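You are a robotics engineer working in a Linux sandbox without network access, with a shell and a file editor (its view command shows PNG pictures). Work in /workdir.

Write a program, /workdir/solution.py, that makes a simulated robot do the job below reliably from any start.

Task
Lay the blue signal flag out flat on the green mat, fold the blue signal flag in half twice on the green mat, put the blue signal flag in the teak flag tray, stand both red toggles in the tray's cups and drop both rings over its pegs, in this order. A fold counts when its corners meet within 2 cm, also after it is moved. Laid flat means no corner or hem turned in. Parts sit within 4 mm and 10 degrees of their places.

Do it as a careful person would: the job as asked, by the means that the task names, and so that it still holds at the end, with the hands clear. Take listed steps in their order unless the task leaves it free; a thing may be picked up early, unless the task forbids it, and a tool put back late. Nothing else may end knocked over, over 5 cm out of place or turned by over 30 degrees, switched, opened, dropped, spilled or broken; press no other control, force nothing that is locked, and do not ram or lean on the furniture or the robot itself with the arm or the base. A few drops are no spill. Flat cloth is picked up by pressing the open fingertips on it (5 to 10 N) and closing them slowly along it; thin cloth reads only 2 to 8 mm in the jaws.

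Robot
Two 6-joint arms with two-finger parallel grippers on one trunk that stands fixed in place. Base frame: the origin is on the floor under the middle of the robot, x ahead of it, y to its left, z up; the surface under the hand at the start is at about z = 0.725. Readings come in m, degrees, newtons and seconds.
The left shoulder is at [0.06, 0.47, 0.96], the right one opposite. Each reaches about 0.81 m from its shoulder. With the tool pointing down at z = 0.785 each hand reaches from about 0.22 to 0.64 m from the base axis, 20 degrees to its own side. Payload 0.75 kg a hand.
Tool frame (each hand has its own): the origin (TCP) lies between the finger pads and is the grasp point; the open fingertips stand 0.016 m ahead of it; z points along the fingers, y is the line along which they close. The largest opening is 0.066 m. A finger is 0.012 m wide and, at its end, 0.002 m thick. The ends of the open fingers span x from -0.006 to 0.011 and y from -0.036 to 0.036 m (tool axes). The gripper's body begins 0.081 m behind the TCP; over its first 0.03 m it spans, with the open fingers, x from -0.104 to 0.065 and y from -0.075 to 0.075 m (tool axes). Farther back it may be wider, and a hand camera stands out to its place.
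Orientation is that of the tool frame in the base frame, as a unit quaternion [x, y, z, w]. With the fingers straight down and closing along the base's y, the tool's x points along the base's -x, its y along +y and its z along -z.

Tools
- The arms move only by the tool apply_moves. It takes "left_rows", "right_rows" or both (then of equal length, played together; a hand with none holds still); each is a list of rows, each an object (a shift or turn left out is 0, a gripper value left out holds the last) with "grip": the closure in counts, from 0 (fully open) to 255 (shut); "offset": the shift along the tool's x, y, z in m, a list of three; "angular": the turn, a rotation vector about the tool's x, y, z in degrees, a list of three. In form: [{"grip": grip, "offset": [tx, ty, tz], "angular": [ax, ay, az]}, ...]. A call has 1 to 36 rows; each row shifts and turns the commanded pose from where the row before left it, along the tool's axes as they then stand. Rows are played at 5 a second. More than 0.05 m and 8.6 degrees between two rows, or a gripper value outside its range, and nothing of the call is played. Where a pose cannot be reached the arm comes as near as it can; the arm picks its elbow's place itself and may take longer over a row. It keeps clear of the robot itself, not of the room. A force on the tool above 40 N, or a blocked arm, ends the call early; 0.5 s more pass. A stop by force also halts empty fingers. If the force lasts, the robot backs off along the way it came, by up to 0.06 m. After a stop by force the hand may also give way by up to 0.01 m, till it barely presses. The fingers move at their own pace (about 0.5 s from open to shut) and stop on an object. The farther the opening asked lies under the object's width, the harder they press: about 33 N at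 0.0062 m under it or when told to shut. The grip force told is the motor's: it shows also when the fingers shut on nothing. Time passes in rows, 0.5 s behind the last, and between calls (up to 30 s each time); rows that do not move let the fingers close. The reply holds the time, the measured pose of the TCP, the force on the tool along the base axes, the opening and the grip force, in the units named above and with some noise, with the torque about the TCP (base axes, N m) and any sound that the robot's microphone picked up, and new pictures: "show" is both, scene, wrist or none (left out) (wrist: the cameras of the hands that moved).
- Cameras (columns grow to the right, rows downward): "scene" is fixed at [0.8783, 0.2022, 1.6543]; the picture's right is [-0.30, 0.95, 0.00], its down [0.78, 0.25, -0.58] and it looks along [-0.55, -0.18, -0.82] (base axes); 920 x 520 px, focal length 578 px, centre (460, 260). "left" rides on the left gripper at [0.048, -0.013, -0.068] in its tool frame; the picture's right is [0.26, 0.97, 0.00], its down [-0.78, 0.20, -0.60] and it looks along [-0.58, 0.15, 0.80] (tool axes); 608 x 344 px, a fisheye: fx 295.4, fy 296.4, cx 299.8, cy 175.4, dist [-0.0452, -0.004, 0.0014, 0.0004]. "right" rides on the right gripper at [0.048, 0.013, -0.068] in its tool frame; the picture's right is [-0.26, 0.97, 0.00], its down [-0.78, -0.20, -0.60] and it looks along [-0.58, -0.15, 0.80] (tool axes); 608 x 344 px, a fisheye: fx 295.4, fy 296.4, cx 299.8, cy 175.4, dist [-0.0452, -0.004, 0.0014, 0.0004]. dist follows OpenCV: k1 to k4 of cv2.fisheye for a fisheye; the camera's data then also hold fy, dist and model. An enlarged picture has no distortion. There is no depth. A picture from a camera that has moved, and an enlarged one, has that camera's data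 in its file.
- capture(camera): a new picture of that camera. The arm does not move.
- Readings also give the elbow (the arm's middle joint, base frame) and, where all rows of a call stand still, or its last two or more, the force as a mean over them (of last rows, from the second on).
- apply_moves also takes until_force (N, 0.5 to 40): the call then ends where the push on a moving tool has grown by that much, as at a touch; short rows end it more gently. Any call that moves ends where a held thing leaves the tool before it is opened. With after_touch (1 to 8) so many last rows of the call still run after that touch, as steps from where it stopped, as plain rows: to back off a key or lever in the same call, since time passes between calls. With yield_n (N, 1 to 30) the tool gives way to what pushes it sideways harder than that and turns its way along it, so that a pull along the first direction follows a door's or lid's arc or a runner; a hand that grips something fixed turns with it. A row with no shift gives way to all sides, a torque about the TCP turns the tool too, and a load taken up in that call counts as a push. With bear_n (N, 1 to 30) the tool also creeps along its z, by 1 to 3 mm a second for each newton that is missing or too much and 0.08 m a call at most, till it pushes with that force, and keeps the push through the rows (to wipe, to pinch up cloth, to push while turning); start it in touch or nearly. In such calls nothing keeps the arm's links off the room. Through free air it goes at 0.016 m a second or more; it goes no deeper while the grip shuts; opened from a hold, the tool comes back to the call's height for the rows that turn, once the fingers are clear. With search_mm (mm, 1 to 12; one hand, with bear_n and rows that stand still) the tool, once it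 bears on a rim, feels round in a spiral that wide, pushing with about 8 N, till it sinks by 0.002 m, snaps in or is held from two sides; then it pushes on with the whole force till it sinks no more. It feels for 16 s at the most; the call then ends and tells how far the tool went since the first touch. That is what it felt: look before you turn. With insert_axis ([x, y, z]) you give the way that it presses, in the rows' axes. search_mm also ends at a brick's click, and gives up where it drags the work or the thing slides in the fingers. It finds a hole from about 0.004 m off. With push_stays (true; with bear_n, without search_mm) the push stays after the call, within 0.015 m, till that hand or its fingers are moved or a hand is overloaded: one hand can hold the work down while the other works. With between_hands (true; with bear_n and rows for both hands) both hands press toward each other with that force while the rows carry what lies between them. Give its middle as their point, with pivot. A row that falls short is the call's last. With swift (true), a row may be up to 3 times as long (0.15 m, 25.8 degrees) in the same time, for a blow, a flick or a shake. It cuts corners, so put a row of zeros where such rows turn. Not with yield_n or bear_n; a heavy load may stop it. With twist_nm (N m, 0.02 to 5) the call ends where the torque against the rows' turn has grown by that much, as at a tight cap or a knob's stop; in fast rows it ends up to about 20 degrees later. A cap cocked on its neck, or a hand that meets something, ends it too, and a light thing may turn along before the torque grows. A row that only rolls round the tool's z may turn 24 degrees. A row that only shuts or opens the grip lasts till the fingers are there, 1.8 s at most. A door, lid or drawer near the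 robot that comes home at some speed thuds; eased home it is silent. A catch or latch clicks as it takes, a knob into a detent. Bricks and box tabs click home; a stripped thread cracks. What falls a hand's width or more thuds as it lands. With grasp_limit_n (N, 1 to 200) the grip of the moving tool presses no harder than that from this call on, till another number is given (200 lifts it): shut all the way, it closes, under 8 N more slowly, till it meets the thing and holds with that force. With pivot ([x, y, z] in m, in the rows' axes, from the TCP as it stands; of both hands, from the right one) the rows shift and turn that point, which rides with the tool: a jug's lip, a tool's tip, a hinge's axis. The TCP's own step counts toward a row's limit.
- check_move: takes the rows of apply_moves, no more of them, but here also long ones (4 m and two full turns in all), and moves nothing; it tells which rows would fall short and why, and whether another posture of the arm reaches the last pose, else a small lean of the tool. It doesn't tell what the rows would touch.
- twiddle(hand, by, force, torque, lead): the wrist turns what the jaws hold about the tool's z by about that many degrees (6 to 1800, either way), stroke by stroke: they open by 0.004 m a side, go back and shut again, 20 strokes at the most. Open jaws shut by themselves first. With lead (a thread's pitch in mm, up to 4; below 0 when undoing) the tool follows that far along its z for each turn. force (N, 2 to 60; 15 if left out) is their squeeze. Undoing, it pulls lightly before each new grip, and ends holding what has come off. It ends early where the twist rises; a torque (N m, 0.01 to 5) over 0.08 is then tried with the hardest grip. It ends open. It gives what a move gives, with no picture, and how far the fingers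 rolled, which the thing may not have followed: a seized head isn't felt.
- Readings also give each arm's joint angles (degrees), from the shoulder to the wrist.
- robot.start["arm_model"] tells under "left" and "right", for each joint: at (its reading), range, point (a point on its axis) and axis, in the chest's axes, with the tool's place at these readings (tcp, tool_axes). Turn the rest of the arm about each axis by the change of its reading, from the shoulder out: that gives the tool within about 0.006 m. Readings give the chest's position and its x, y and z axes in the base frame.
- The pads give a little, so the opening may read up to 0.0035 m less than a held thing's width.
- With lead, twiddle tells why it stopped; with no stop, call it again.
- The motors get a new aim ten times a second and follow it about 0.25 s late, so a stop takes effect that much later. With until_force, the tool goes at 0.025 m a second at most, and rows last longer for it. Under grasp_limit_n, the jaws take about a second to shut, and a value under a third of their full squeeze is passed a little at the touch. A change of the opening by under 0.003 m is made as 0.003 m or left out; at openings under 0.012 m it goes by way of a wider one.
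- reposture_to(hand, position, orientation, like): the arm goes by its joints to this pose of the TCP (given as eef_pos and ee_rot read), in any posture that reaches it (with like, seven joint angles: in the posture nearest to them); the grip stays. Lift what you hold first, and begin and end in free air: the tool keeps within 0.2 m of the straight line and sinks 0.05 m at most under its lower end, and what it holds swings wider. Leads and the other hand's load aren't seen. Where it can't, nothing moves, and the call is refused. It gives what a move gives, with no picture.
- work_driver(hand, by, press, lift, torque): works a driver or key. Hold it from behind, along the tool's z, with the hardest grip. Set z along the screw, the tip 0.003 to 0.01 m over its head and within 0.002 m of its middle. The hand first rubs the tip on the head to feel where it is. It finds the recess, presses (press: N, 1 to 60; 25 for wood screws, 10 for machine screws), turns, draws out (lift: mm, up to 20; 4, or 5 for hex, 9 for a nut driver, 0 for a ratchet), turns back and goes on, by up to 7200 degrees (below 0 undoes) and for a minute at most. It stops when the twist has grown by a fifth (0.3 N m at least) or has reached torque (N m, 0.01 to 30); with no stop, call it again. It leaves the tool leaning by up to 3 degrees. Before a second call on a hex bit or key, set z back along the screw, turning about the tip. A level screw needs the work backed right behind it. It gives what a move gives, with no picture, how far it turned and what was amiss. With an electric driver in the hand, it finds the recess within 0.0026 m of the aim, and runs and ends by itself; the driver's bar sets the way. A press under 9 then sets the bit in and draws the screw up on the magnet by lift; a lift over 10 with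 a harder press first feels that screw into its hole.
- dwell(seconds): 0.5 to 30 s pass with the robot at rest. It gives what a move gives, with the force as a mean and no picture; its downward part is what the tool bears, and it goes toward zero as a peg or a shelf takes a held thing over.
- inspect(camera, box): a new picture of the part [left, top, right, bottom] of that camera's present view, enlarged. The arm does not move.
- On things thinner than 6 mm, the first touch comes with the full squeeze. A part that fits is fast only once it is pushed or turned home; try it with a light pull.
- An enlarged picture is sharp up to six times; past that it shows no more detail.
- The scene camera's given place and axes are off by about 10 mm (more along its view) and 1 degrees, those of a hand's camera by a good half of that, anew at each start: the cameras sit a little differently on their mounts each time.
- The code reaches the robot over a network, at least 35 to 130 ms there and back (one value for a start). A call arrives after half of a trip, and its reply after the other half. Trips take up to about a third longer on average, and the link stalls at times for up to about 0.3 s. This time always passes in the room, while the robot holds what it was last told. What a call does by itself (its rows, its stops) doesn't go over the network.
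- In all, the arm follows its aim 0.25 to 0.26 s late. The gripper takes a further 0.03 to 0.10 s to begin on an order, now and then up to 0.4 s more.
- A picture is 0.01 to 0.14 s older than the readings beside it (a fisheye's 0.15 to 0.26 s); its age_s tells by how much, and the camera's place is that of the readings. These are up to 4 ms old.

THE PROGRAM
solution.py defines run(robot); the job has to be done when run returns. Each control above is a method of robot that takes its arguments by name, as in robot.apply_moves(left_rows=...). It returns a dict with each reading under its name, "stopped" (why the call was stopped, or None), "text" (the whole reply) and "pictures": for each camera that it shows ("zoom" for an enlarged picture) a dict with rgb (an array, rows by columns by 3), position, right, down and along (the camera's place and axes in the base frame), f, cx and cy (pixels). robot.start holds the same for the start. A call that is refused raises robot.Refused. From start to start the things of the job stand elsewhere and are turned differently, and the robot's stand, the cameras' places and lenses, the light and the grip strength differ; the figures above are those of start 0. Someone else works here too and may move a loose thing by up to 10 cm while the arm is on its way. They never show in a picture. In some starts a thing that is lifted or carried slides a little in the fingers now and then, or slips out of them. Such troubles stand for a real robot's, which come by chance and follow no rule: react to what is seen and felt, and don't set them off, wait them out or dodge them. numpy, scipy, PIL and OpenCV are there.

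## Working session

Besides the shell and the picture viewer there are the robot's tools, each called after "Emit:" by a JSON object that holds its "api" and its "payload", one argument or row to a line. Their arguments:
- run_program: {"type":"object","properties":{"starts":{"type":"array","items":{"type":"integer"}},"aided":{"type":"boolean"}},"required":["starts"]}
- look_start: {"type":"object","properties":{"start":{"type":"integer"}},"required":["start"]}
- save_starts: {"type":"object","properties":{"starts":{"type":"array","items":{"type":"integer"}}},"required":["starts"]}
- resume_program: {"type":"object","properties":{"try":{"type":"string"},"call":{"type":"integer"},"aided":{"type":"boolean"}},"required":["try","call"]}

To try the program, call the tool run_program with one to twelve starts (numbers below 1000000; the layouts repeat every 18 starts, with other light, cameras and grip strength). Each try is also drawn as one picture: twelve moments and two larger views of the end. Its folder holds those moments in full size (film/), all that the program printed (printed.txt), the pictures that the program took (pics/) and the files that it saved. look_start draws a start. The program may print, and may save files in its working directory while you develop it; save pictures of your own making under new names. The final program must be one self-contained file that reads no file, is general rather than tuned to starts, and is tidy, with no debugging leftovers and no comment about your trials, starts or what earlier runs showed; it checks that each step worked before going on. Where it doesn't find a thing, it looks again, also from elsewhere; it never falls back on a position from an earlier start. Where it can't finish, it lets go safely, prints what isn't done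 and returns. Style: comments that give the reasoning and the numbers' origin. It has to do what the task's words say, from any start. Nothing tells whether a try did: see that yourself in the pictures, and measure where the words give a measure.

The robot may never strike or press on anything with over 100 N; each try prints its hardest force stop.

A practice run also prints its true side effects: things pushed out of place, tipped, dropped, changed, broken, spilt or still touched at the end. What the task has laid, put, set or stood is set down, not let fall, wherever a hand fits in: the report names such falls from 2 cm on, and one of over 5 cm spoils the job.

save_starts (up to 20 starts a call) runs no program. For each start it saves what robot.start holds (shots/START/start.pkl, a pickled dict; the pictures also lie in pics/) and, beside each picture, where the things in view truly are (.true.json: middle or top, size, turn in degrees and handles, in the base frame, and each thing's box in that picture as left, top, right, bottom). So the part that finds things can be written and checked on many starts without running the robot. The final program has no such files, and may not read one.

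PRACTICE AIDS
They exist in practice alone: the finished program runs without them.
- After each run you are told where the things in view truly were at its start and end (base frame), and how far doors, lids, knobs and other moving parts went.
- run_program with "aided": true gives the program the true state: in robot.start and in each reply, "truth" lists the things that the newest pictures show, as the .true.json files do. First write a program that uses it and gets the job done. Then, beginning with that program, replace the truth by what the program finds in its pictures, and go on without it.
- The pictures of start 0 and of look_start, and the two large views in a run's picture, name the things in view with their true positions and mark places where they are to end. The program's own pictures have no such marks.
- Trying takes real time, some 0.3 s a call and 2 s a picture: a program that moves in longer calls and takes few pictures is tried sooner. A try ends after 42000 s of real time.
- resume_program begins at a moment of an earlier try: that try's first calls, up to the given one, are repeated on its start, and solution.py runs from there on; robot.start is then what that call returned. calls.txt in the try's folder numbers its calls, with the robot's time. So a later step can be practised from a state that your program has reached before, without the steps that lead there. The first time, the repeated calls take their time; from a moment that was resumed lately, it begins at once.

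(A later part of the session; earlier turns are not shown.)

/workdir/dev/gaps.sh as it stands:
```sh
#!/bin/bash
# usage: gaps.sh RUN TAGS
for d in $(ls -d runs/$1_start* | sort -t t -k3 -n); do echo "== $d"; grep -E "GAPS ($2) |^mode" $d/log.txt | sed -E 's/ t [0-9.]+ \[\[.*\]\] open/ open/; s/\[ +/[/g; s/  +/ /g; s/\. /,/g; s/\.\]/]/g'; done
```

Emit:
{"api": "run_program", "payload": {
  "starts": [0,18,36,54,72,90,108,126,144,162,180,198],
  "aided": true
}}

```text
start 0: the program ran to its end; ended at 82 s after 53 calls; force stops 0; side effects: none; picture: runs/011_start0/film.png
truly, at the start (base frame, m): blue signal flag middle [0.416, 0.02, 0.732], its own corners [[0.277, 0.141, 0.725], [0.268, -0.113, 0.736], [0.568, -0.105, 0.725], [0.572, 0.09, 0.727]], 63% lying open; green mat top [0.415, 0.005, 0.725], turned -90.0 degrees; teak flag tray inside top [0.408, -0.359, 0.731], turned -66.0 degrees; teak flag tray middle [0.385, -0.369, 0.741], turned -66.0 degrees; flag toggle middle [0.268, 0.445, 0.747], turned 27.0 degrees; halyard ring middle [0.282, 0.4, 0.735], turned -65.0 degrees; flag toggle middle [0.329, 0.341, 0.756], turned -42.0 degrees; halyard ring middle [0.374, 0.336, 0.737], turned -177.0 degrees; toggle board middle [0.314, 0.325, 0.733], turned -98.0 degrees
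truly, at the end (base frame, m): blue signal flag middle [0.361, -0.032, 0.73], its own corners [[0.447, -0.1, 0.733], [0.454, -0.087, 0.729], [0.447, -0.1, 0.725], [0.448, -0.09, 0.741]], 21% lying open; green mat top [0.415, 0.005, 0.725], turned -90.0 degrees; teak flag tray inside top [0.408, -0.359, 0.731], turned -66.0 degrees; teak flag tray middle [0.385, -0.369, 0.741], turned -66.0 degrees; flag toggle middle [0.268, 0.445, 0.747], turned 27.0 degrees; halyard ring middle [0.282, 0.4, 0.735], turned -65.0 degrees; flag toggle middle [0.329, 0.341, 0.756], turned -42.0 degrees; halyard ring middle [0.374, 0.336, 0.737], turned -177.0 degrees; toggle board middle [0.314, 0.325, 0.733], turned -98.0 degrees

start 18: the program ran to its end; ended at 99 s after 57 calls; force stops 0; side effects: none; picture: runs/011_start18/film.png
truly, at the start (base frame, m): blue signal flag middle [0.416, 0.02, 0.732], its own corners [[0.277, 0.141, 0.725], [0.268, -0.113, 0.736], [0.568, -0.105, 0.725], [0.572, 0.09, 0.727]], 63% lying open; green mat top [0.415, 0.005, 0.725], turned -90.0 degrees; teak flag tray inside top [0.408, -0.359, 0.731], turned -66.0 degrees; teak flag tray middle [0.385, -0.369, 0.741], turned -66.0 degrees; flag toggle middle [0.268, 0.445, 0.747], turned 27.0 degrees; halyard ring middle [0.282, 0.4, 0.735], turned -65.0 degrees; flag toggle middle [0.329, 0.341, 0.756], turned -42.0 degrees; halyard ring middle [0.374, 0.336, 0.737], turned -177.0 degrees; toggle board middle [0.314, 0.325, 0.733], turned -98.0 degrees
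truly, at the end (base frame, m): blue signal flag middle [0.404, 0.078, 0.733], its own corners [[0.394, 0.253, 0.725], [0.323, -0.077, 0.728], [0.579, -0.039, 0.725], [0.377, 0.26, 0.738]], 55% lying open; green mat top [0.415, 0.005, 0.725], turned -90.0 degrees; teak flag tray inside top [0.408, -0.359, 0.731], turned -66.0 degrees; teak flag tray middle [0.385, -0.369, 0.741], turned -66.0 degrees; flag toggle middle [0.268, 0.445, 0.747], turned 27.0 degrees; halyard ring middle [0.282, 0.4, 0.735], turned -65.0 degrees; flag toggle middle [0.329, 0.341, 0.756], turned -42.0 degrees; halyard ring middle [0.374, 0.336, 0.737], turned -177.0 degrees; toggle board middle [0.314, 0.325, 0.733], turned -98.0 degrees

start 36: the program ran to its end; ended at 99 s after 59 calls; force stops 0; side effects: none; picture: runs/011_start36/film.png
truly, at the start (base frame, m): blue signal flag middle [0.416, 0.02, 0.732], its own corners [[0.277, 0.141, 0.725], [0.268, -0.113, 0.736], [0.568, -0.105, 0.725], [0.572, 0.09, 0.727]], 63% lying open; green mat top [0.415, 0.005, 0.725], turned -90.0 degrees; teak flag tray inside top [0.408, -0.359, 0.731], turned -66.0 degrees; teak flag tray middle [0.385, -0.369, 0.741], turned -66.0 degrees; flag toggle middle [0.268, 0.445, 0.747], turned 27.0 degrees; halyard ring middle [0.282, 0.4, 0.735], turned -65.0 degrees; flag toggle middle [0.329, 0.341, 0.756], turned -42.0 degrees; halyard ring middle [0.374, 0.336, 0.737], turned -177.0 degrees; toggle board middle [0.314, 0.325, 0.733], turned -98.0 degrees
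truly, at the end (base frame, m): blue signal flag middle [0.404, 0.107, 0.737], its own corners [[0.407, 0.216, 0.728], [0.299, -0.016, 0.728], [0.554, -0.029, 0.725], [0.4, 0.237, 0.727]], 47% lying open; green mat top [0.415, 0.005, 0.725], turned -90.0 degrees; teak flag tray inside top [0.408, -0.359, 0.731], turned -66.0 degrees; teak flag tray middle [0.385, -0.369, 0.741], turned -66.0 degrees; flag toggle middle [0.268, 0.445, 0.747], turned 27.0 degrees; halyard ring middle [0.282, 0.4, 0.735], turned -65.0 degrees; flag toggle middle [0.329, 0.341, 0.756], turned -42.0 degrees; halyard ring middle [0.374, 0.336, 0.737], turned -177.0 degrees; toggle board middle [0.314, 0.325, 0.733], turned -98.0 degrees

start 54: the program ran to its end; ended at 88 s after 55 calls; force stops 0; side effects: none; picture: runs/011_start54/film.png
truly, at the start (base frame, m): blue signal flag middle [0.416, 0.02, 0.732], its own corners [[0.277, 0.141, 0.725], [0.268, -0.113, 0.736], [0.568, -0.105, 0.725], [0.572, 0.09, 0.727]], 63% lying open; green mat top [0.415, 0.005, 0.725], turned -90.0 degrees; teak flag tray inside top [0.408, -0.359, 0.731], turned -66.0 degrees; teak flag tray middle [0.385, -0.369, 0.741], turned -66.0 degrees; flag toggle middle [0.268, 0.445, 0.747], turned 27.0 degrees; halyard ring middle [0.282, 0.4, 0.735], turned -65.0 degrees; flag toggle middle [0.329, 0.341, 0.756], turned -42.0 degrees; halyard ring middle [0.374, 0.336, 0.737], turned -177.0 degrees; toggle board middle [0.314, 0.325, 0.733], turned -98.0 degrees
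truly, at the end (base frame, m): blue signal flag middle [0.357, -0.016, 0.735], its own corners [[0.462, -0.059, 0.731], [0.424, -0.045, 0.725], [0.37, -0.077, 0.725], [0.458, -0.064, 0.729]], 21% lying open; green mat top [0.415, 0.005, 0.725], turned -90.0 degrees; teak flag tray inside top [0.408, -0.359, 0.731], turned -66.0 degrees; teak flag tray middle [0.385, -0.369, 0.741], turned -66.0 degrees; flag toggle middle [0.268, 0.445, 0.747], turned 27.0 degrees; halyard ring middle [0.282, 0.4, 0.735], turned -65.0 degrees; flag toggle middle [0.329, 0.341, 0.756], turned -42.0 degrees; halyard ring middle [0.374, 0.336, 0.737], turned -177.0 degrees; toggle board middle [0.314, 0.325, 0.733], turned -98.0 degrees

start 72: the program ran to its end; ended at 76 s after 51 calls; force stops 0; side effects: none; picture: runs/011_start72/film.png
truly, at the start (base frame, m): blue signal flag middle [0.416, 0.02, 0.732], its own corners [[0.277, 0.141, 0.725], [0.268, -0.113, 0.736], [0.568, -0.105, 0.725], [0.572, 0.09, 0.727]], 63% lying open; green mat top [0.415, 0.005, 0.725], turned -90.0 degrees; teak flag tray inside top [0.408, -0.359, 0.731], turned -66.0 degrees; teak flag tray middle [0.385, -0.369, 0.741], turned -66.0 degrees; flag toggle middle [0.268, 0.445, 0.747], turned 27.0 degrees; halyard ring middle [0.282, 0.4, 0.735], turned -65.0 degrees; flag toggle middle [0.329, 0.341, 0.756], turned -42.0 degrees; halyard ring middle [0.374, 0.336, 0.737], turned -177.0 degrees; toggle board middle [0.314, 0.325, 0.733], turned -98.0 degrees
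truly, at the end (base frame, m): blue signal flag middle [0.381, -0.043, 0.732], its own corners [[0.459, -0.12, 0.736], [0.445, -0.125, 0.729], [0.409, -0.13, 0.725], [0.442, -0.133, 0.742]], 21% lying open; green mat top [0.415, 0.005, 0.725], turned -90.0 degrees; teak flag tray inside top [0.408, -0.359, 0.731], turned -66.0 degrees; teak flag tray middle [0.385, -0.369, 0.741], turned -66.0 degrees; flag toggle middle [0.268, 0.445, 0.747], turned 27.0 degrees; halyard ring middle [0.282, 0.4, 0.735], turned -65.0 degrees; flag toggle middle [0.329, 0.341, 0.756], turned -42.0 degrees; halyard ring middle [0.374, 0.336, 0.737], turned -177.0 degrees; toggle board middle [0.314, 0.325, 0.733], turned -98.0 degrees

start 90: the program ran to its end; ended at 73 s after 49 calls; force stops 0; side effects: none; picture: runs/011_start90/film.png
truly, at the start (base frame, m): blue signal flag middle [0.416, 0.02, 0.732], its own corners [[0.277, 0.141, 0.725], [0.268, -0.113, 0.736], [0.568, -0.105, 0.725], [0.572, 0.09, 0.727]], 63% lying open; green mat top [0.415, 0.005, 0.725], turned -90.0 degrees; teak flag tray inside top [0.408, -0.359, 0.731], turned -66.0 degrees; teak flag tray middle [0.385, -0.369, 0.741], turned -66.0 degrees; flag toggle middle [0.268, 0.445, 0.747], turned 27.0 degrees; halyard ring middle [0.282, 0.4, 0.735], turned -65.0 degrees; flag toggle middle [0.329, 0.341, 0.756], turned -42.0 degrees; halyard ring middle [0.374, 0.336, 0.737], turned -177.0 degrees; toggle board middle [0.314, 0.325, 0.733], turned -98.0 degrees
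truly, at the end (base frame, m): blue signal flag middle [0.357, -0.037, 0.732], its own corners [[0.45, -0.071, 0.746], [0.449, -0.081, 0.733], [0.434, -0.133, 0.727], [0.451, -0.082, 0.758]], 21% lying open; green mat top [0.415, 0.005, 0.725], turned -90.0 degrees; teak flag tray inside top [0.408, -0.359, 0.731], turned -66.0 degrees; teak flag tray middle [0.385, -0.369, 0.741], turned -66.0 degrees; flag toggle middle [0.268, 0.445, 0.747], turned 27.0 degrees; halyard ring middle [0.282, 0.4, 0.735], turned -65.0 degrees; flag toggle middle [0.329, 0.341, 0.756], turned -42.0 degrees; halyard ring middle [0.374, 0.336, 0.737], turned -177.0 degrees; toggle board middle [0.314, 0.325, 0.733], turned -98.0 degrees

start 108: the program ran to its end; ended at 100 s after 63 calls; force stops 0; side effects: none; picture: runs/011_start108/film.png
truly, at the start (base frame, m): blue signal flag middle [0.416, 0.02, 0.732], its own corners [[0.277, 0.141, 0.725], [0.268, -0.113, 0.736], [0.568, -0.105, 0.725], [0.572, 0.09, 0.727]], 63% lying open; green mat top [0.415, 0.005, 0.725], turned -90.0 degrees; teak flag tray inside top [0.408, -0.359, 0.731], turned -66.0 degrees; teak flag tray middle [0.385, -0.369, 0.741], turned -66.0 degrees; flag toggle middle [0.268, 0.445, 0.747], turned 27.0 degrees; halyard ring middle [0.282, 0.4, 0.735], turned -65.0 degrees; flag toggle middle [0.329, 0.341, 0.756], turned -42.0 degrees; halyard ring middle [0.374, 0.336, 0.737], turned -177.0 degrees; toggle board middle [0.314, 0.325, 0.733], turned -98.0 degrees
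truly, at the end (base frame, m): blue signal flag middle [0.372, -0.055, 0.739], its own corners [[0.461, -0.076, 0.725], [0.449, -0.046, 0.732], [0.418, -0.13, 0.725], [0.442, -0.147, 0.735]], 20% lying open; green mat top [0.415, 0.005, 0.725], turned -90.0 degrees; teak flag tray inside top [0.408, -0.359, 0.731], turned -66.0 degrees; teak flag tray middle [0.385, -0.369, 0.741], turned -66.0 degrees; flag toggle middle [0.268, 0.445, 0.747], turned 27.0 degrees; halyard ring middle [0.282, 0.4, 0.735], turned -65.0 degrees; flag toggle middle [0.329, 0.341, 0.756], turned -42.0 degrees; halyard ring middle [0.374, 0.336, 0.737], turned -177.0 degrees; toggle board middle [0.314, 0.325, 0.733], turned -98.0 degrees

start 126: the program ran to its end; ended at 75 s after 46 calls; force stops 0; side effects: none; picture: runs/011_start126/film.png
truly, at the start (base frame, m): blue signal flag middle [0.416, 0.02, 0.732], its own corners [[0.277, 0.141, 0.725], [0.268, -0.113, 0.736], [0.568, -0.105, 0.725], [0.572, 0.09, 0.727]], 63% lying open; green mat top [0.415, 0.005, 0.725], turned -90.0 degrees; teak flag tray inside top [0.408, -0.359, 0.731], turned -66.0 degrees; teak flag tray middle [0.385, -0.369, 0.741], turned -66.0 degrees; flag toggle middle [0.268, 0.445, 0.747], turned 27.0 degrees; halyard ring middle [0.282, 0.4, 0.735], turned -65.0 degrees; flag toggle middle [0.329, 0.341, 0.756], turned -42.0 degrees; halyard ring middle [0.374, 0.336, 0.737], turned -177.0 degrees; toggle board middle [0.314, 0.325, 0.733], turned -98.0 degrees
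truly, at the end (base frame, m): blue signal flag middle [0.334, 0.07, 0.735], its own corners [[0.381, 0.1, 0.725], [0.342, -0.05, 0.739], [0.483, 0.152, 0.725], [0.258, 0.093, 0.736]], 32% lying open; green mat top [0.415, 0.005, 0.725], turned -90.0 degrees; teak flag tray inside top [0.408, -0.359, 0.731], turned -66.0 degrees; teak flag tray middle [0.385, -0.369, 0.741], turned -66.0 degrees; flag toggle middle [0.268, 0.445, 0.747], turned 27.0 degrees; halyard ring middle [0.282, 0.4, 0.735], turned -65.0 degrees; flag toggle middle [0.329, 0.341, 0.756], turned -42.0 degrees; halyard ring middle [0.374, 0.336, 0.737], turned -177.0 degrees; toggle board middle [0.314, 0.325, 0.733], turned -98.0 degrees

start 144: the program ran to its end; ended at 68 s after 47 calls; force stops 0; side effects: none; picture: runs/011_start144/film.png
truly, at the start (base frame, m): blue signal flag middle [0.416, 0.02, 0.732], its own corners [[0.277, 0.141, 0.725], [0.268, -0.113, 0.736], [0.568, -0.105, 0.725], [0.572, 0.09, 0.727]], 63% lying open; green mat top [0.415, 0.005, 0.725], turned -90.0 degrees; teak flag tray inside top [0.408, -0.359, 0.731], turned -66.0 degrees; teak flag tray middle [0.385, -0.369, 0.741], turned -66.0 degrees; flag toggle middle [0.268, 0.445, 0.747], turned 27.0 degrees; halyard ring middle [0.282, 0.4, 0.735], turned -65.0 degrees; flag toggle middle [0.329, 0.341, 0.756], turned -42.0 degrees; halyard ring middle [0.374, 0.336, 0.737], turned -177.0 degrees; toggle board middle [0.314, 0.325, 0.733], turned -98.0 degrees
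truly, at the end (base frame, m): blue signal flag middle [0.367, 0.044, 0.735], its own corners [[0.45, 0.108, 0.734], [0.449, 0.115, 0.736], [0.449, 0.118, 0.736], [0.439, 0.1, 0.738]], 21% lying open; green mat top [0.415, 0.005, 0.725], turned -90.0 degrees; teak flag tray inside top [0.408, -0.359, 0.731], turned -66.0 degrees; teak flag tray middle [0.385, -0.369, 0.741], turned -66.0 degrees; flag toggle middle [0.268, 0.445, 0.747], turned 27.0 degrees; halyard ring middle [0.282, 0.4, 0.735], turned -65.0 degrees; flag toggle middle [0.329, 0.341, 0.756], turned -42.0 degrees; halyard ring middle [0.374, 0.336, 0.737], turned -177.0 degrees; toggle board middle [0.314, 0.325, 0.733], turned -98.0 degrees

start 162: the program ran to its end; ended at 72 s after 44 calls; force stops 0; side effects: none; picture: runs/011_start162/film.png
truly, at the start (base frame, m): blue signal flag middle [0.416, 0.02, 0.732], its own corners [[0.277, 0.141, 0.725], [0.268, -0.113, 0.736], [0.568, -0.105, 0.725], [0.572, 0.09, 0.727]], 63% lying open; green mat top [0.415, 0.005, 0.725], turned -90.0 degrees; teak flag tray inside top [0.408, -0.359, 0.731], turned -66.0 degrees; teak flag tray middle [0.385, -0.369, 0.741], turned -66.0 degrees; flag toggle middle [0.268, 0.445, 0.747], turned 27.0 degrees; halyard ring middle [0.282, 0.4, 0.735], turned -65.0 degrees; flag toggle middle [0.329, 0.341, 0.756], turned -42.0 degrees; halyard ring middle [0.374, 0.336, 0.737], turned -177.0 degrees; toggle board middle [0.314, 0.325, 0.733], turned -98.0 degrees
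truly, at the end (base frame, m): blue signal flag middle [0.388, -0.051, 0.736], its own corners [[0.453, -0.013, 0.727], [0.469, -0.039, 0.725], [0.465, -0.074, 0.745], [0.461, -0.086, 0.758]], 18% lying open; green mat top [0.415, 0.005, 0.725], turned -90.0 degrees; teak flag tray inside top [0.408, -0.359, 0.731], turned -66.0 degrees; teak flag tray middle [0.385, -0.369, 0.741], turned -66.0 degrees; flag toggle middle [0.268, 0.445, 0.747], turned 27.0 degrees; halyard ring middle [0.282, 0.4, 0.735], turned -65.0 degrees; flag toggle middle [0.329, 0.341, 0.756], turned -42.0 degrees; halyard ring middle [0.374, 0.336, 0.737], turned -177.0 degrees; toggle board middle [0.314, 0.325, 0.733], turned -98.0 degrees

start 180: the program ran to its end; ended at 76 s after 48 calls; force stops 0; side effects: none; picture: runs/011_start180/film.png
truly, at the start (base frame, m): blue signal flag middle [0.416, 0.02, 0.732], its own corners [[0.277, 0.141, 0.725], [0.268, -0.113, 0.736], [0.568, -0.105, 0.725], [0.572, 0.09, 0.727]], 63% lying open; green mat top [0.415, 0.005, 0.725], turned -90.0 degrees; teak flag tray inside top [0.408, -0.359, 0.731], turned -66.0 degrees; teak flag tray middle [0.385, -0.369, 0.741], turned -66.0 degrees; flag toggle middle [0.268, 0.445, 0.747], turned 27.0 degrees; halyard ring middle [0.282, 0.4, 0.735], turned -65.0 degrees; flag toggle middle [0.329, 0.341, 0.756], turned -42.0 degrees; halyard ring middle [0.374, 0.336, 0.737], turned -177.0 degrees; toggle board middle [0.314, 0.325, 0.733], turned -98.0 degrees
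truly, at the end (base frame, m): blue signal flag middle [0.362, -0.021, 0.731], its own corners [[0.469, -0.046, 0.734], [0.468, -0.022, 0.732], [0.443, -0.1, 0.726], [0.457, -0.082, 0.733]], 24% lying open; green mat top [0.415, 0.005, 0.725], turned -90.0 degrees; teak flag tray inside top [0.408, -0.359, 0.731], turned -66.0 degrees; teak flag tray middle [0.385, -0.369, 0.741], turned -66.0 degrees; flag toggle middle [0.268, 0.445, 0.747], turned 27.0 degrees; halyard ring middle [0.282, 0.4, 0.735], turned -65.0 degrees; flag toggle middle [0.329, 0.341, 0.756], turned -42.0 degrees; halyard ring middle [0.374, 0.336, 0.737], turned -177.0 degrees; toggle board middle [0.314, 0.325, 0.733], turned -98.0 degrees

start 198: the program ran to its end; ended at 71 s after 41 calls; force stops 0; side effects: none; picture: runs/011_start198/film.png
truly, at the start (base frame, m): blue signal flag middle [0.416, 0.02, 0.732], its own corners [[0.277, 0.141, 0.725], [0.268, -0.113, 0.736], [0.568, -0.105, 0.725], [0.572, 0.09, 0.727]], 63% lying open; green mat top [0.415, 0.005, 0.725], turned -90.0 degrees; teak flag tray inside top [0.408, -0.359, 0.731], turned -66.0 degrees; teak flag tray middle [0.385, -0.369, 0.741], turned -66.0 degrees; flag toggle middle [0.268, 0.445, 0.747], turned 27.0 degrees; halyard ring middle [0.282, 0.4, 0.735], turned -65.0 degrees; flag toggle middle [0.329, 0.341, 0.756], turned -42.0 degrees; halyard ring middle [0.374, 0.336, 0.737], turned -177.0 degrees; toggle board middle [0.314, 0.325, 0.733], turned -98.0 degrees
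truly, at the end (base frame, m): blue signal flag middle [0.375, 0.009, 0.733], its own corners [[0.447, -0.017, 0.725], [0.494, -0.006, 0.732], [0.446, 0.124, 0.725], [0.418, 0.082, 0.725]], 27% lying open; green mat top [0.415, 0.005, 0.725], turned -90.0 degrees; teak flag tray inside top [0.408, -0.359, 0.731], turned -66.0 degrees; teak flag tray middle [0.385, -0.369, 0.741], turned -66.0 degrees; flag toggle middle [0.268, 0.445, 0.747], turned 27.0 degrees; halyard ring middle [0.282, 0.4, 0.735], turned -65.0 degrees; flag toggle middle [0.329, 0.341, 0.756], turned -42.0 degrees; halyard ring middle [0.374, 0.336, 0.737], turned -177.0 degrees; toggle board middle [0.314, 0.325, 0.733], turned -98.0 degrees
```

```bash
cd /workdir; ls; ls runs | tail -30; ls src dev; wc -l src/*.py dev/*.py; bash dev/gaps.sh 011 "UNC|drag|FLAT|FOLD1|FOLD2"
```

```text
dev
pics
runs
shots
solution.py
src
start0
009_start180
009_start198
009_start36
009_start54
009_start72
009_start90
010_start0
010_start108
010_start126
010_start144
010_start162
010_start18
010_start180
010_start198
010_start36
010_start54
010_start72
010_start90
011_start0
011_start108
011_start126
011_start144
011_start162
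011_start18
011_start180
011_start198
011_start36
011_start54
011_start72
011_start90
dev:
__pycache__
beam.py
build.py
cal1.pkl
cal1.py
cal2.py
cal3.py
cal4.py
cal5.py
carve.py
col.py
devtools.py
fake.py
gaps.sh
hull.npy
last.sh
layouts.png
layouts.py
m.png
mont.py
plan2.py
replay.py
sheet.py
sheet0.png
sheet1.png
sheet2.png
sol.py
stiff.py
stiff2.py
vis.py
x1.py
x2.py
x3.py
x4.py
x5.py
x6.py
x7.py
x8.py
xcommon.py
xlib.py

src:
00_head.py
10_geom.py
20_arm.py
25_clear.py
30_calib.py
40_touch.py
    18 src/00_head.py
   215 src/10_geom.py
   238 src/20_arm.py
    36 src/25_clear.py
   183 src/30_calib.py
    81 src/40_touch.py
    16 dev/beam.py
     7 dev/build.py
    14 dev/cal1.py
    36 dev/cal2.py
    15 dev/cal3.py
    20 dev/cal4.py
    19 dev/cal5.py
    29 dev/carve.py
    10 dev/col.py
    32 dev/devtools.py
    30 dev/fake.py
    21 dev/layouts.py
    17 dev/mont.py
    15 dev/plan2.py
     9 dev/replay.py
    13 dev/sheet.py
   781 dev/sol.py
    23 dev/stiff.py
    21 dev/stiff2.py
    65 dev/vis.py
    11 dev/x1.py
    24 dev/x2.py
    73 dev/x3.py
    73 dev/x4.py
    29 dev/x5.py
   114 dev/x6.py
    88 dev/x7.py
    76 dev/x8.py
    41 dev/xcommon.py
    65 dev/xlib.py
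  2558 total
== runs/011_start0
mode 1 G F1 cw 0
 GAPS UNC open 0.63 top 0.752 | 03 [296,-50,2] 12 [298,14,-3] 01 [-6,-256,3] max 379.0
 GAPS drag open 1.0 top 0.742 | 03 [299,-11,14] 12 [297,5,-3] 01 [0,-373,3] max 473.0
 GAPS FLAT open 1.0 top 0.738 | 03 [299,-4,12] 12 [298,0,-3] 01 [-1,-371,3] max 475.0
 GAPS FOLD1 open 0.45 top 0.743 | 03 [-2,0,12] 12 [6,4,0] 01 [-5,-378,0] max 378.0
 GAPS FOLD2 open 0.21 top 0.754 | 03 [1,10,8] 12 [-7,-13,-4] 01 [7,13,-4] max 19.0
== runs/011_start18
mode 1 G F1p cw 0
 GAPS UNC open 0.63 top 0.753 | 03 [295,-50,2] 12 [298,12,-4] 01 [-6,-257,4] max 381.0
 GAPS drag open 1.0 top 0.74 | 03 [299,-8,12] 12 [297,4,-3] 01 [3,-378,3] max 479.0
 GAPS FLAT open 1.0 top 0.737 | 03 [299,-2,11] 12 [297,-1,-3] 01 [3,-375,3] max 481.0
 GAPS FOLD1 open 0.55 top 0.761 | 03 [-17,6,13] 12 [257,38,-4] 01 [-72,-330,4] max 360.0
 GAPS FOLD2 open 0.55 top 0.761 | 03 [-17,7,13] 12 [256,38,-3] 01 [-71,-330,3] max 361.0
== runs/011_start36
mode 1 G F2 cw 0
 GAPS UNC open 0.63 top 0.75 | 03 [296,-48,2] 12 [296,12,-3] 01 [-4,-256,3] max 381.0
 GAPS drag open 0.99 top 0.741 | 03 [296,-9,11] 12 [296,-1,-3] 01 [1,-375,3] max 479.0
 GAPS FLAT open 1.0 top 0.739 | 03 [294,-2,12] 12 [296,-1,-3] 01 [4,-375,3] max 481.0
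 GAPS FOLD1 open 0.47 top 0.781 | 03 [-7,21,-1] 12 [255,-13,-3] 01 [-108,-232,0] max 307.0
 GAPS FOLD2 open 0.47 top 0.781 | 03 [-7,21,-1] 12 [255,-13,-3] 01 [-108,-232,0] max 307.0
== runs/011_start54
mode 1 G G cw 45
 GAPS UNC open 0.62 top 0.75 | 03 [296,-47,2] 12 [296,13,-3] 01 [-2,-252,3] max 379.0
 GAPS drag open 0.98 top 0.742 | 03 [298,-3,11] 12 [295,5,-3] 01 [6,-372,3] max 475.0
 GAPS FLAT open 1.0 top 0.74 | 03 [297,0,12] 12 [296,1,-3] 01 [7,-370,3] max 477.0
 GAPS FOLD1 open 0.48 top 0.747 | 03 [7,-8,3] 12 [7,-8,0] 01 [3,-375,-3] max 383.0
 GAPS FOLD2 open 0.21 top 0.761 | 03 [-4,-5,-2] 12 [-54,-32,0] 01 [-38,14,-6] max 94.0
== runs/011_start72
mode 0 F1 F0p cw 0
 GAPS drag open 1.0 top 0.74 | 03 [298,-13,15] 12 [299,2,-10] 01 [0,-377,10] max 480.0
 GAPS FLAT open 1.0 top 0.736 | 03 [300,-3,11] 12 [300,-3,-11] 01 [1,-374,11] max 482.0
 GAPS FOLD1 open 0.45 top 0.745 | 03 [10,-6,10] 12 [8,0,0] 01 [-2,-379,-3] max 379.0
 GAPS FOLD2 open 0.21 top 0.761 | 03 [-17,-13,6] 12 [-36,-5,-4] 01 [-14,-5,-7] max 52.0
== runs/011_start90
mode 0 F1 F1 cw 30
 GAPS drag open 1.0 top 0.739 | 03 [298,-6,12] 12 [299,1,-14] 01 [2,-376,14] max 481.0
 GAPS FLAT open 1.0 top 0.738 | 03 [299,-2,11] 12 [299,-2,-13] 01 [3,-374,13] max 482.0
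 GAPS FOLD1 open 0.43 top 0.739 | 03 [14,-2,9] 12 [22,3,0] 01 [-22,-379,-3] max 380.0
 GAPS FOLD2 open 0.21 top 0.758 | 03 [1,-11,12] 12 [-15,-52,-6] 01 [-1,-10,-13] max 67.0
== runs/011_start108
mode 1 F1 F2p cw 0
 GAPS UNC open 0.63 top 0.749 | 03 [295,-47,2] 12 [300,12,-9] 01 [-8,-254,9] max 379.0
 GAPS drag open 1.0 top 0.74 | 03 [298,-5,15] 12 [299,0,-8] 01 [-2,-375,8] max 478.0
 GAPS FLAT open 0.97 top 0.742 | 03 [281,-7,14] 12 [297,-3,-9] 01 [-15,-372,9] max 470.0
 GAPS FOLD1 open 0.42 top 0.747 | 03 [-1,3,15] 12 [14,12,0] 01 [4,-379,-2] max 382.0
 GAPS FOLD2 open 0.2 top 0.78 | 03 [-19,-71,10] 12 [-31,-84,-7] 01 [-12,30,7] max 101.0
== runs/011_start126
mode 0 F2 F1p ccw 0
 GAPS drag open 1.0 top 0.736 | 03 [298,-5,11] 12 [299,1,-11] 01 [1,-377,11] max 481.0
 GAPS FLAT open 1.0 top 0.739 | 03 [298,-2,11] 12 [299,-2,-11] 01 [2,-374,11] max 482.0
 GAPS FOLD1 open 0.47 top 0.773 | 03 [-26,1,34] 12 [258,-10,-11] 01 [-91,-274,10] max 346.0
 GAPS FOLD2 open 0.32 top 0.769 | 03 [-123,-7,11] 12 [141,202,-14] 01 [-39,-150,14] max 247.0
== runs/011_start144
mode 0 F1p F1 ccw 0
 GAPS drag open 1.0 top 0.739 | 03 [298,-7,14] 12 [299,0,-10] 01 [-1,-376,10] max 480.0
 GAPS FLAT open 1.0 top 0.737 | 03 [299,-1,11] 12 [300,-3,-11] 01 [1,-373,11] max 482.0
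 GAPS FOLD1 open 0.42 top 0.745 | 03 [-4,-3,8] 12 [1,1,0] 01 [-5,-374,-3] max 374.0
 GAPS FOLD2 open 0.21 top 0.76 | 03 [-11,-8,4] 12 [0,3,0] 01 [-1,7,2] max 21.0
== runs/011_start162
mode 0 F1p G cw 45
 GAPS drag open 1.0 top 0.747 | 03 [298,-15,16] 12 [289,-5,-22] 01 [8,-373,22] max 481.0
 GAPS FLAT open 1.0 top 0.737 | 03 [300,-5,11] 12 [291,-3,-12] 01 [7,-375,12] max 481.0
 GAPS FOLD1 open 0.42 top 0.742 | 03 [1,-5,11] 12 [13,3,0] 01 [-10,-380,-3] max 380.0
 GAPS FOLD2 open 0.18 top 0.759 | 03 [8,-73,31] 12 [-4,-35,20] 01 [16,-26,-2] max 80.0
== runs/011_start180
mode 0 F0p F1p cw 30
 GAPS drag open 1.0 top 0.737 | 03 [298,-3,12] 12 [298,4,-11] 01 [4,-375,11] max 478.0
 GAPS FLAT open 1.0 top 0.737 | 03 [299,-1,11] 12 [299,-2,-11] 01 [2,-373,11] max 481.0
 GAPS FOLD1 open 0.49 top 0.741 | 03 [3,4,8] 12 [20,4,0] 01 [-4,-377,-2] max 381.0
 GAPS FOLD2 open 0.24 top 0.759 | 03 [-12,-36,-1] 12 [-25,-78,-6] 01 [-1,24,-2] max 82.0
== runs/011_start198
mode 0 F0 F2 ccw 0
 GAPS drag open 1.0 top 0.741 | 03 [298,-10,14] 12 [299,1,-12] 01 [-2,-376,12] max 478.0
 GAPS FLAT open 1.0 top 0.736 | 03 [299,-2,11] 12 [300,-3,-11] 01 [1,-373,11] max 482.0
 GAPS FOLD1 open 0.45 top 0.746 | 03 [11,-2,9] 12 [13,1,0] 01 [-5,-379,-2] max 379.0
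 GAPS FOLD2 open 0.27 top 0.768 | 03 [-29,99,0] 12 [-48,130,-7] 01 [47,11,7] max 141.0
```

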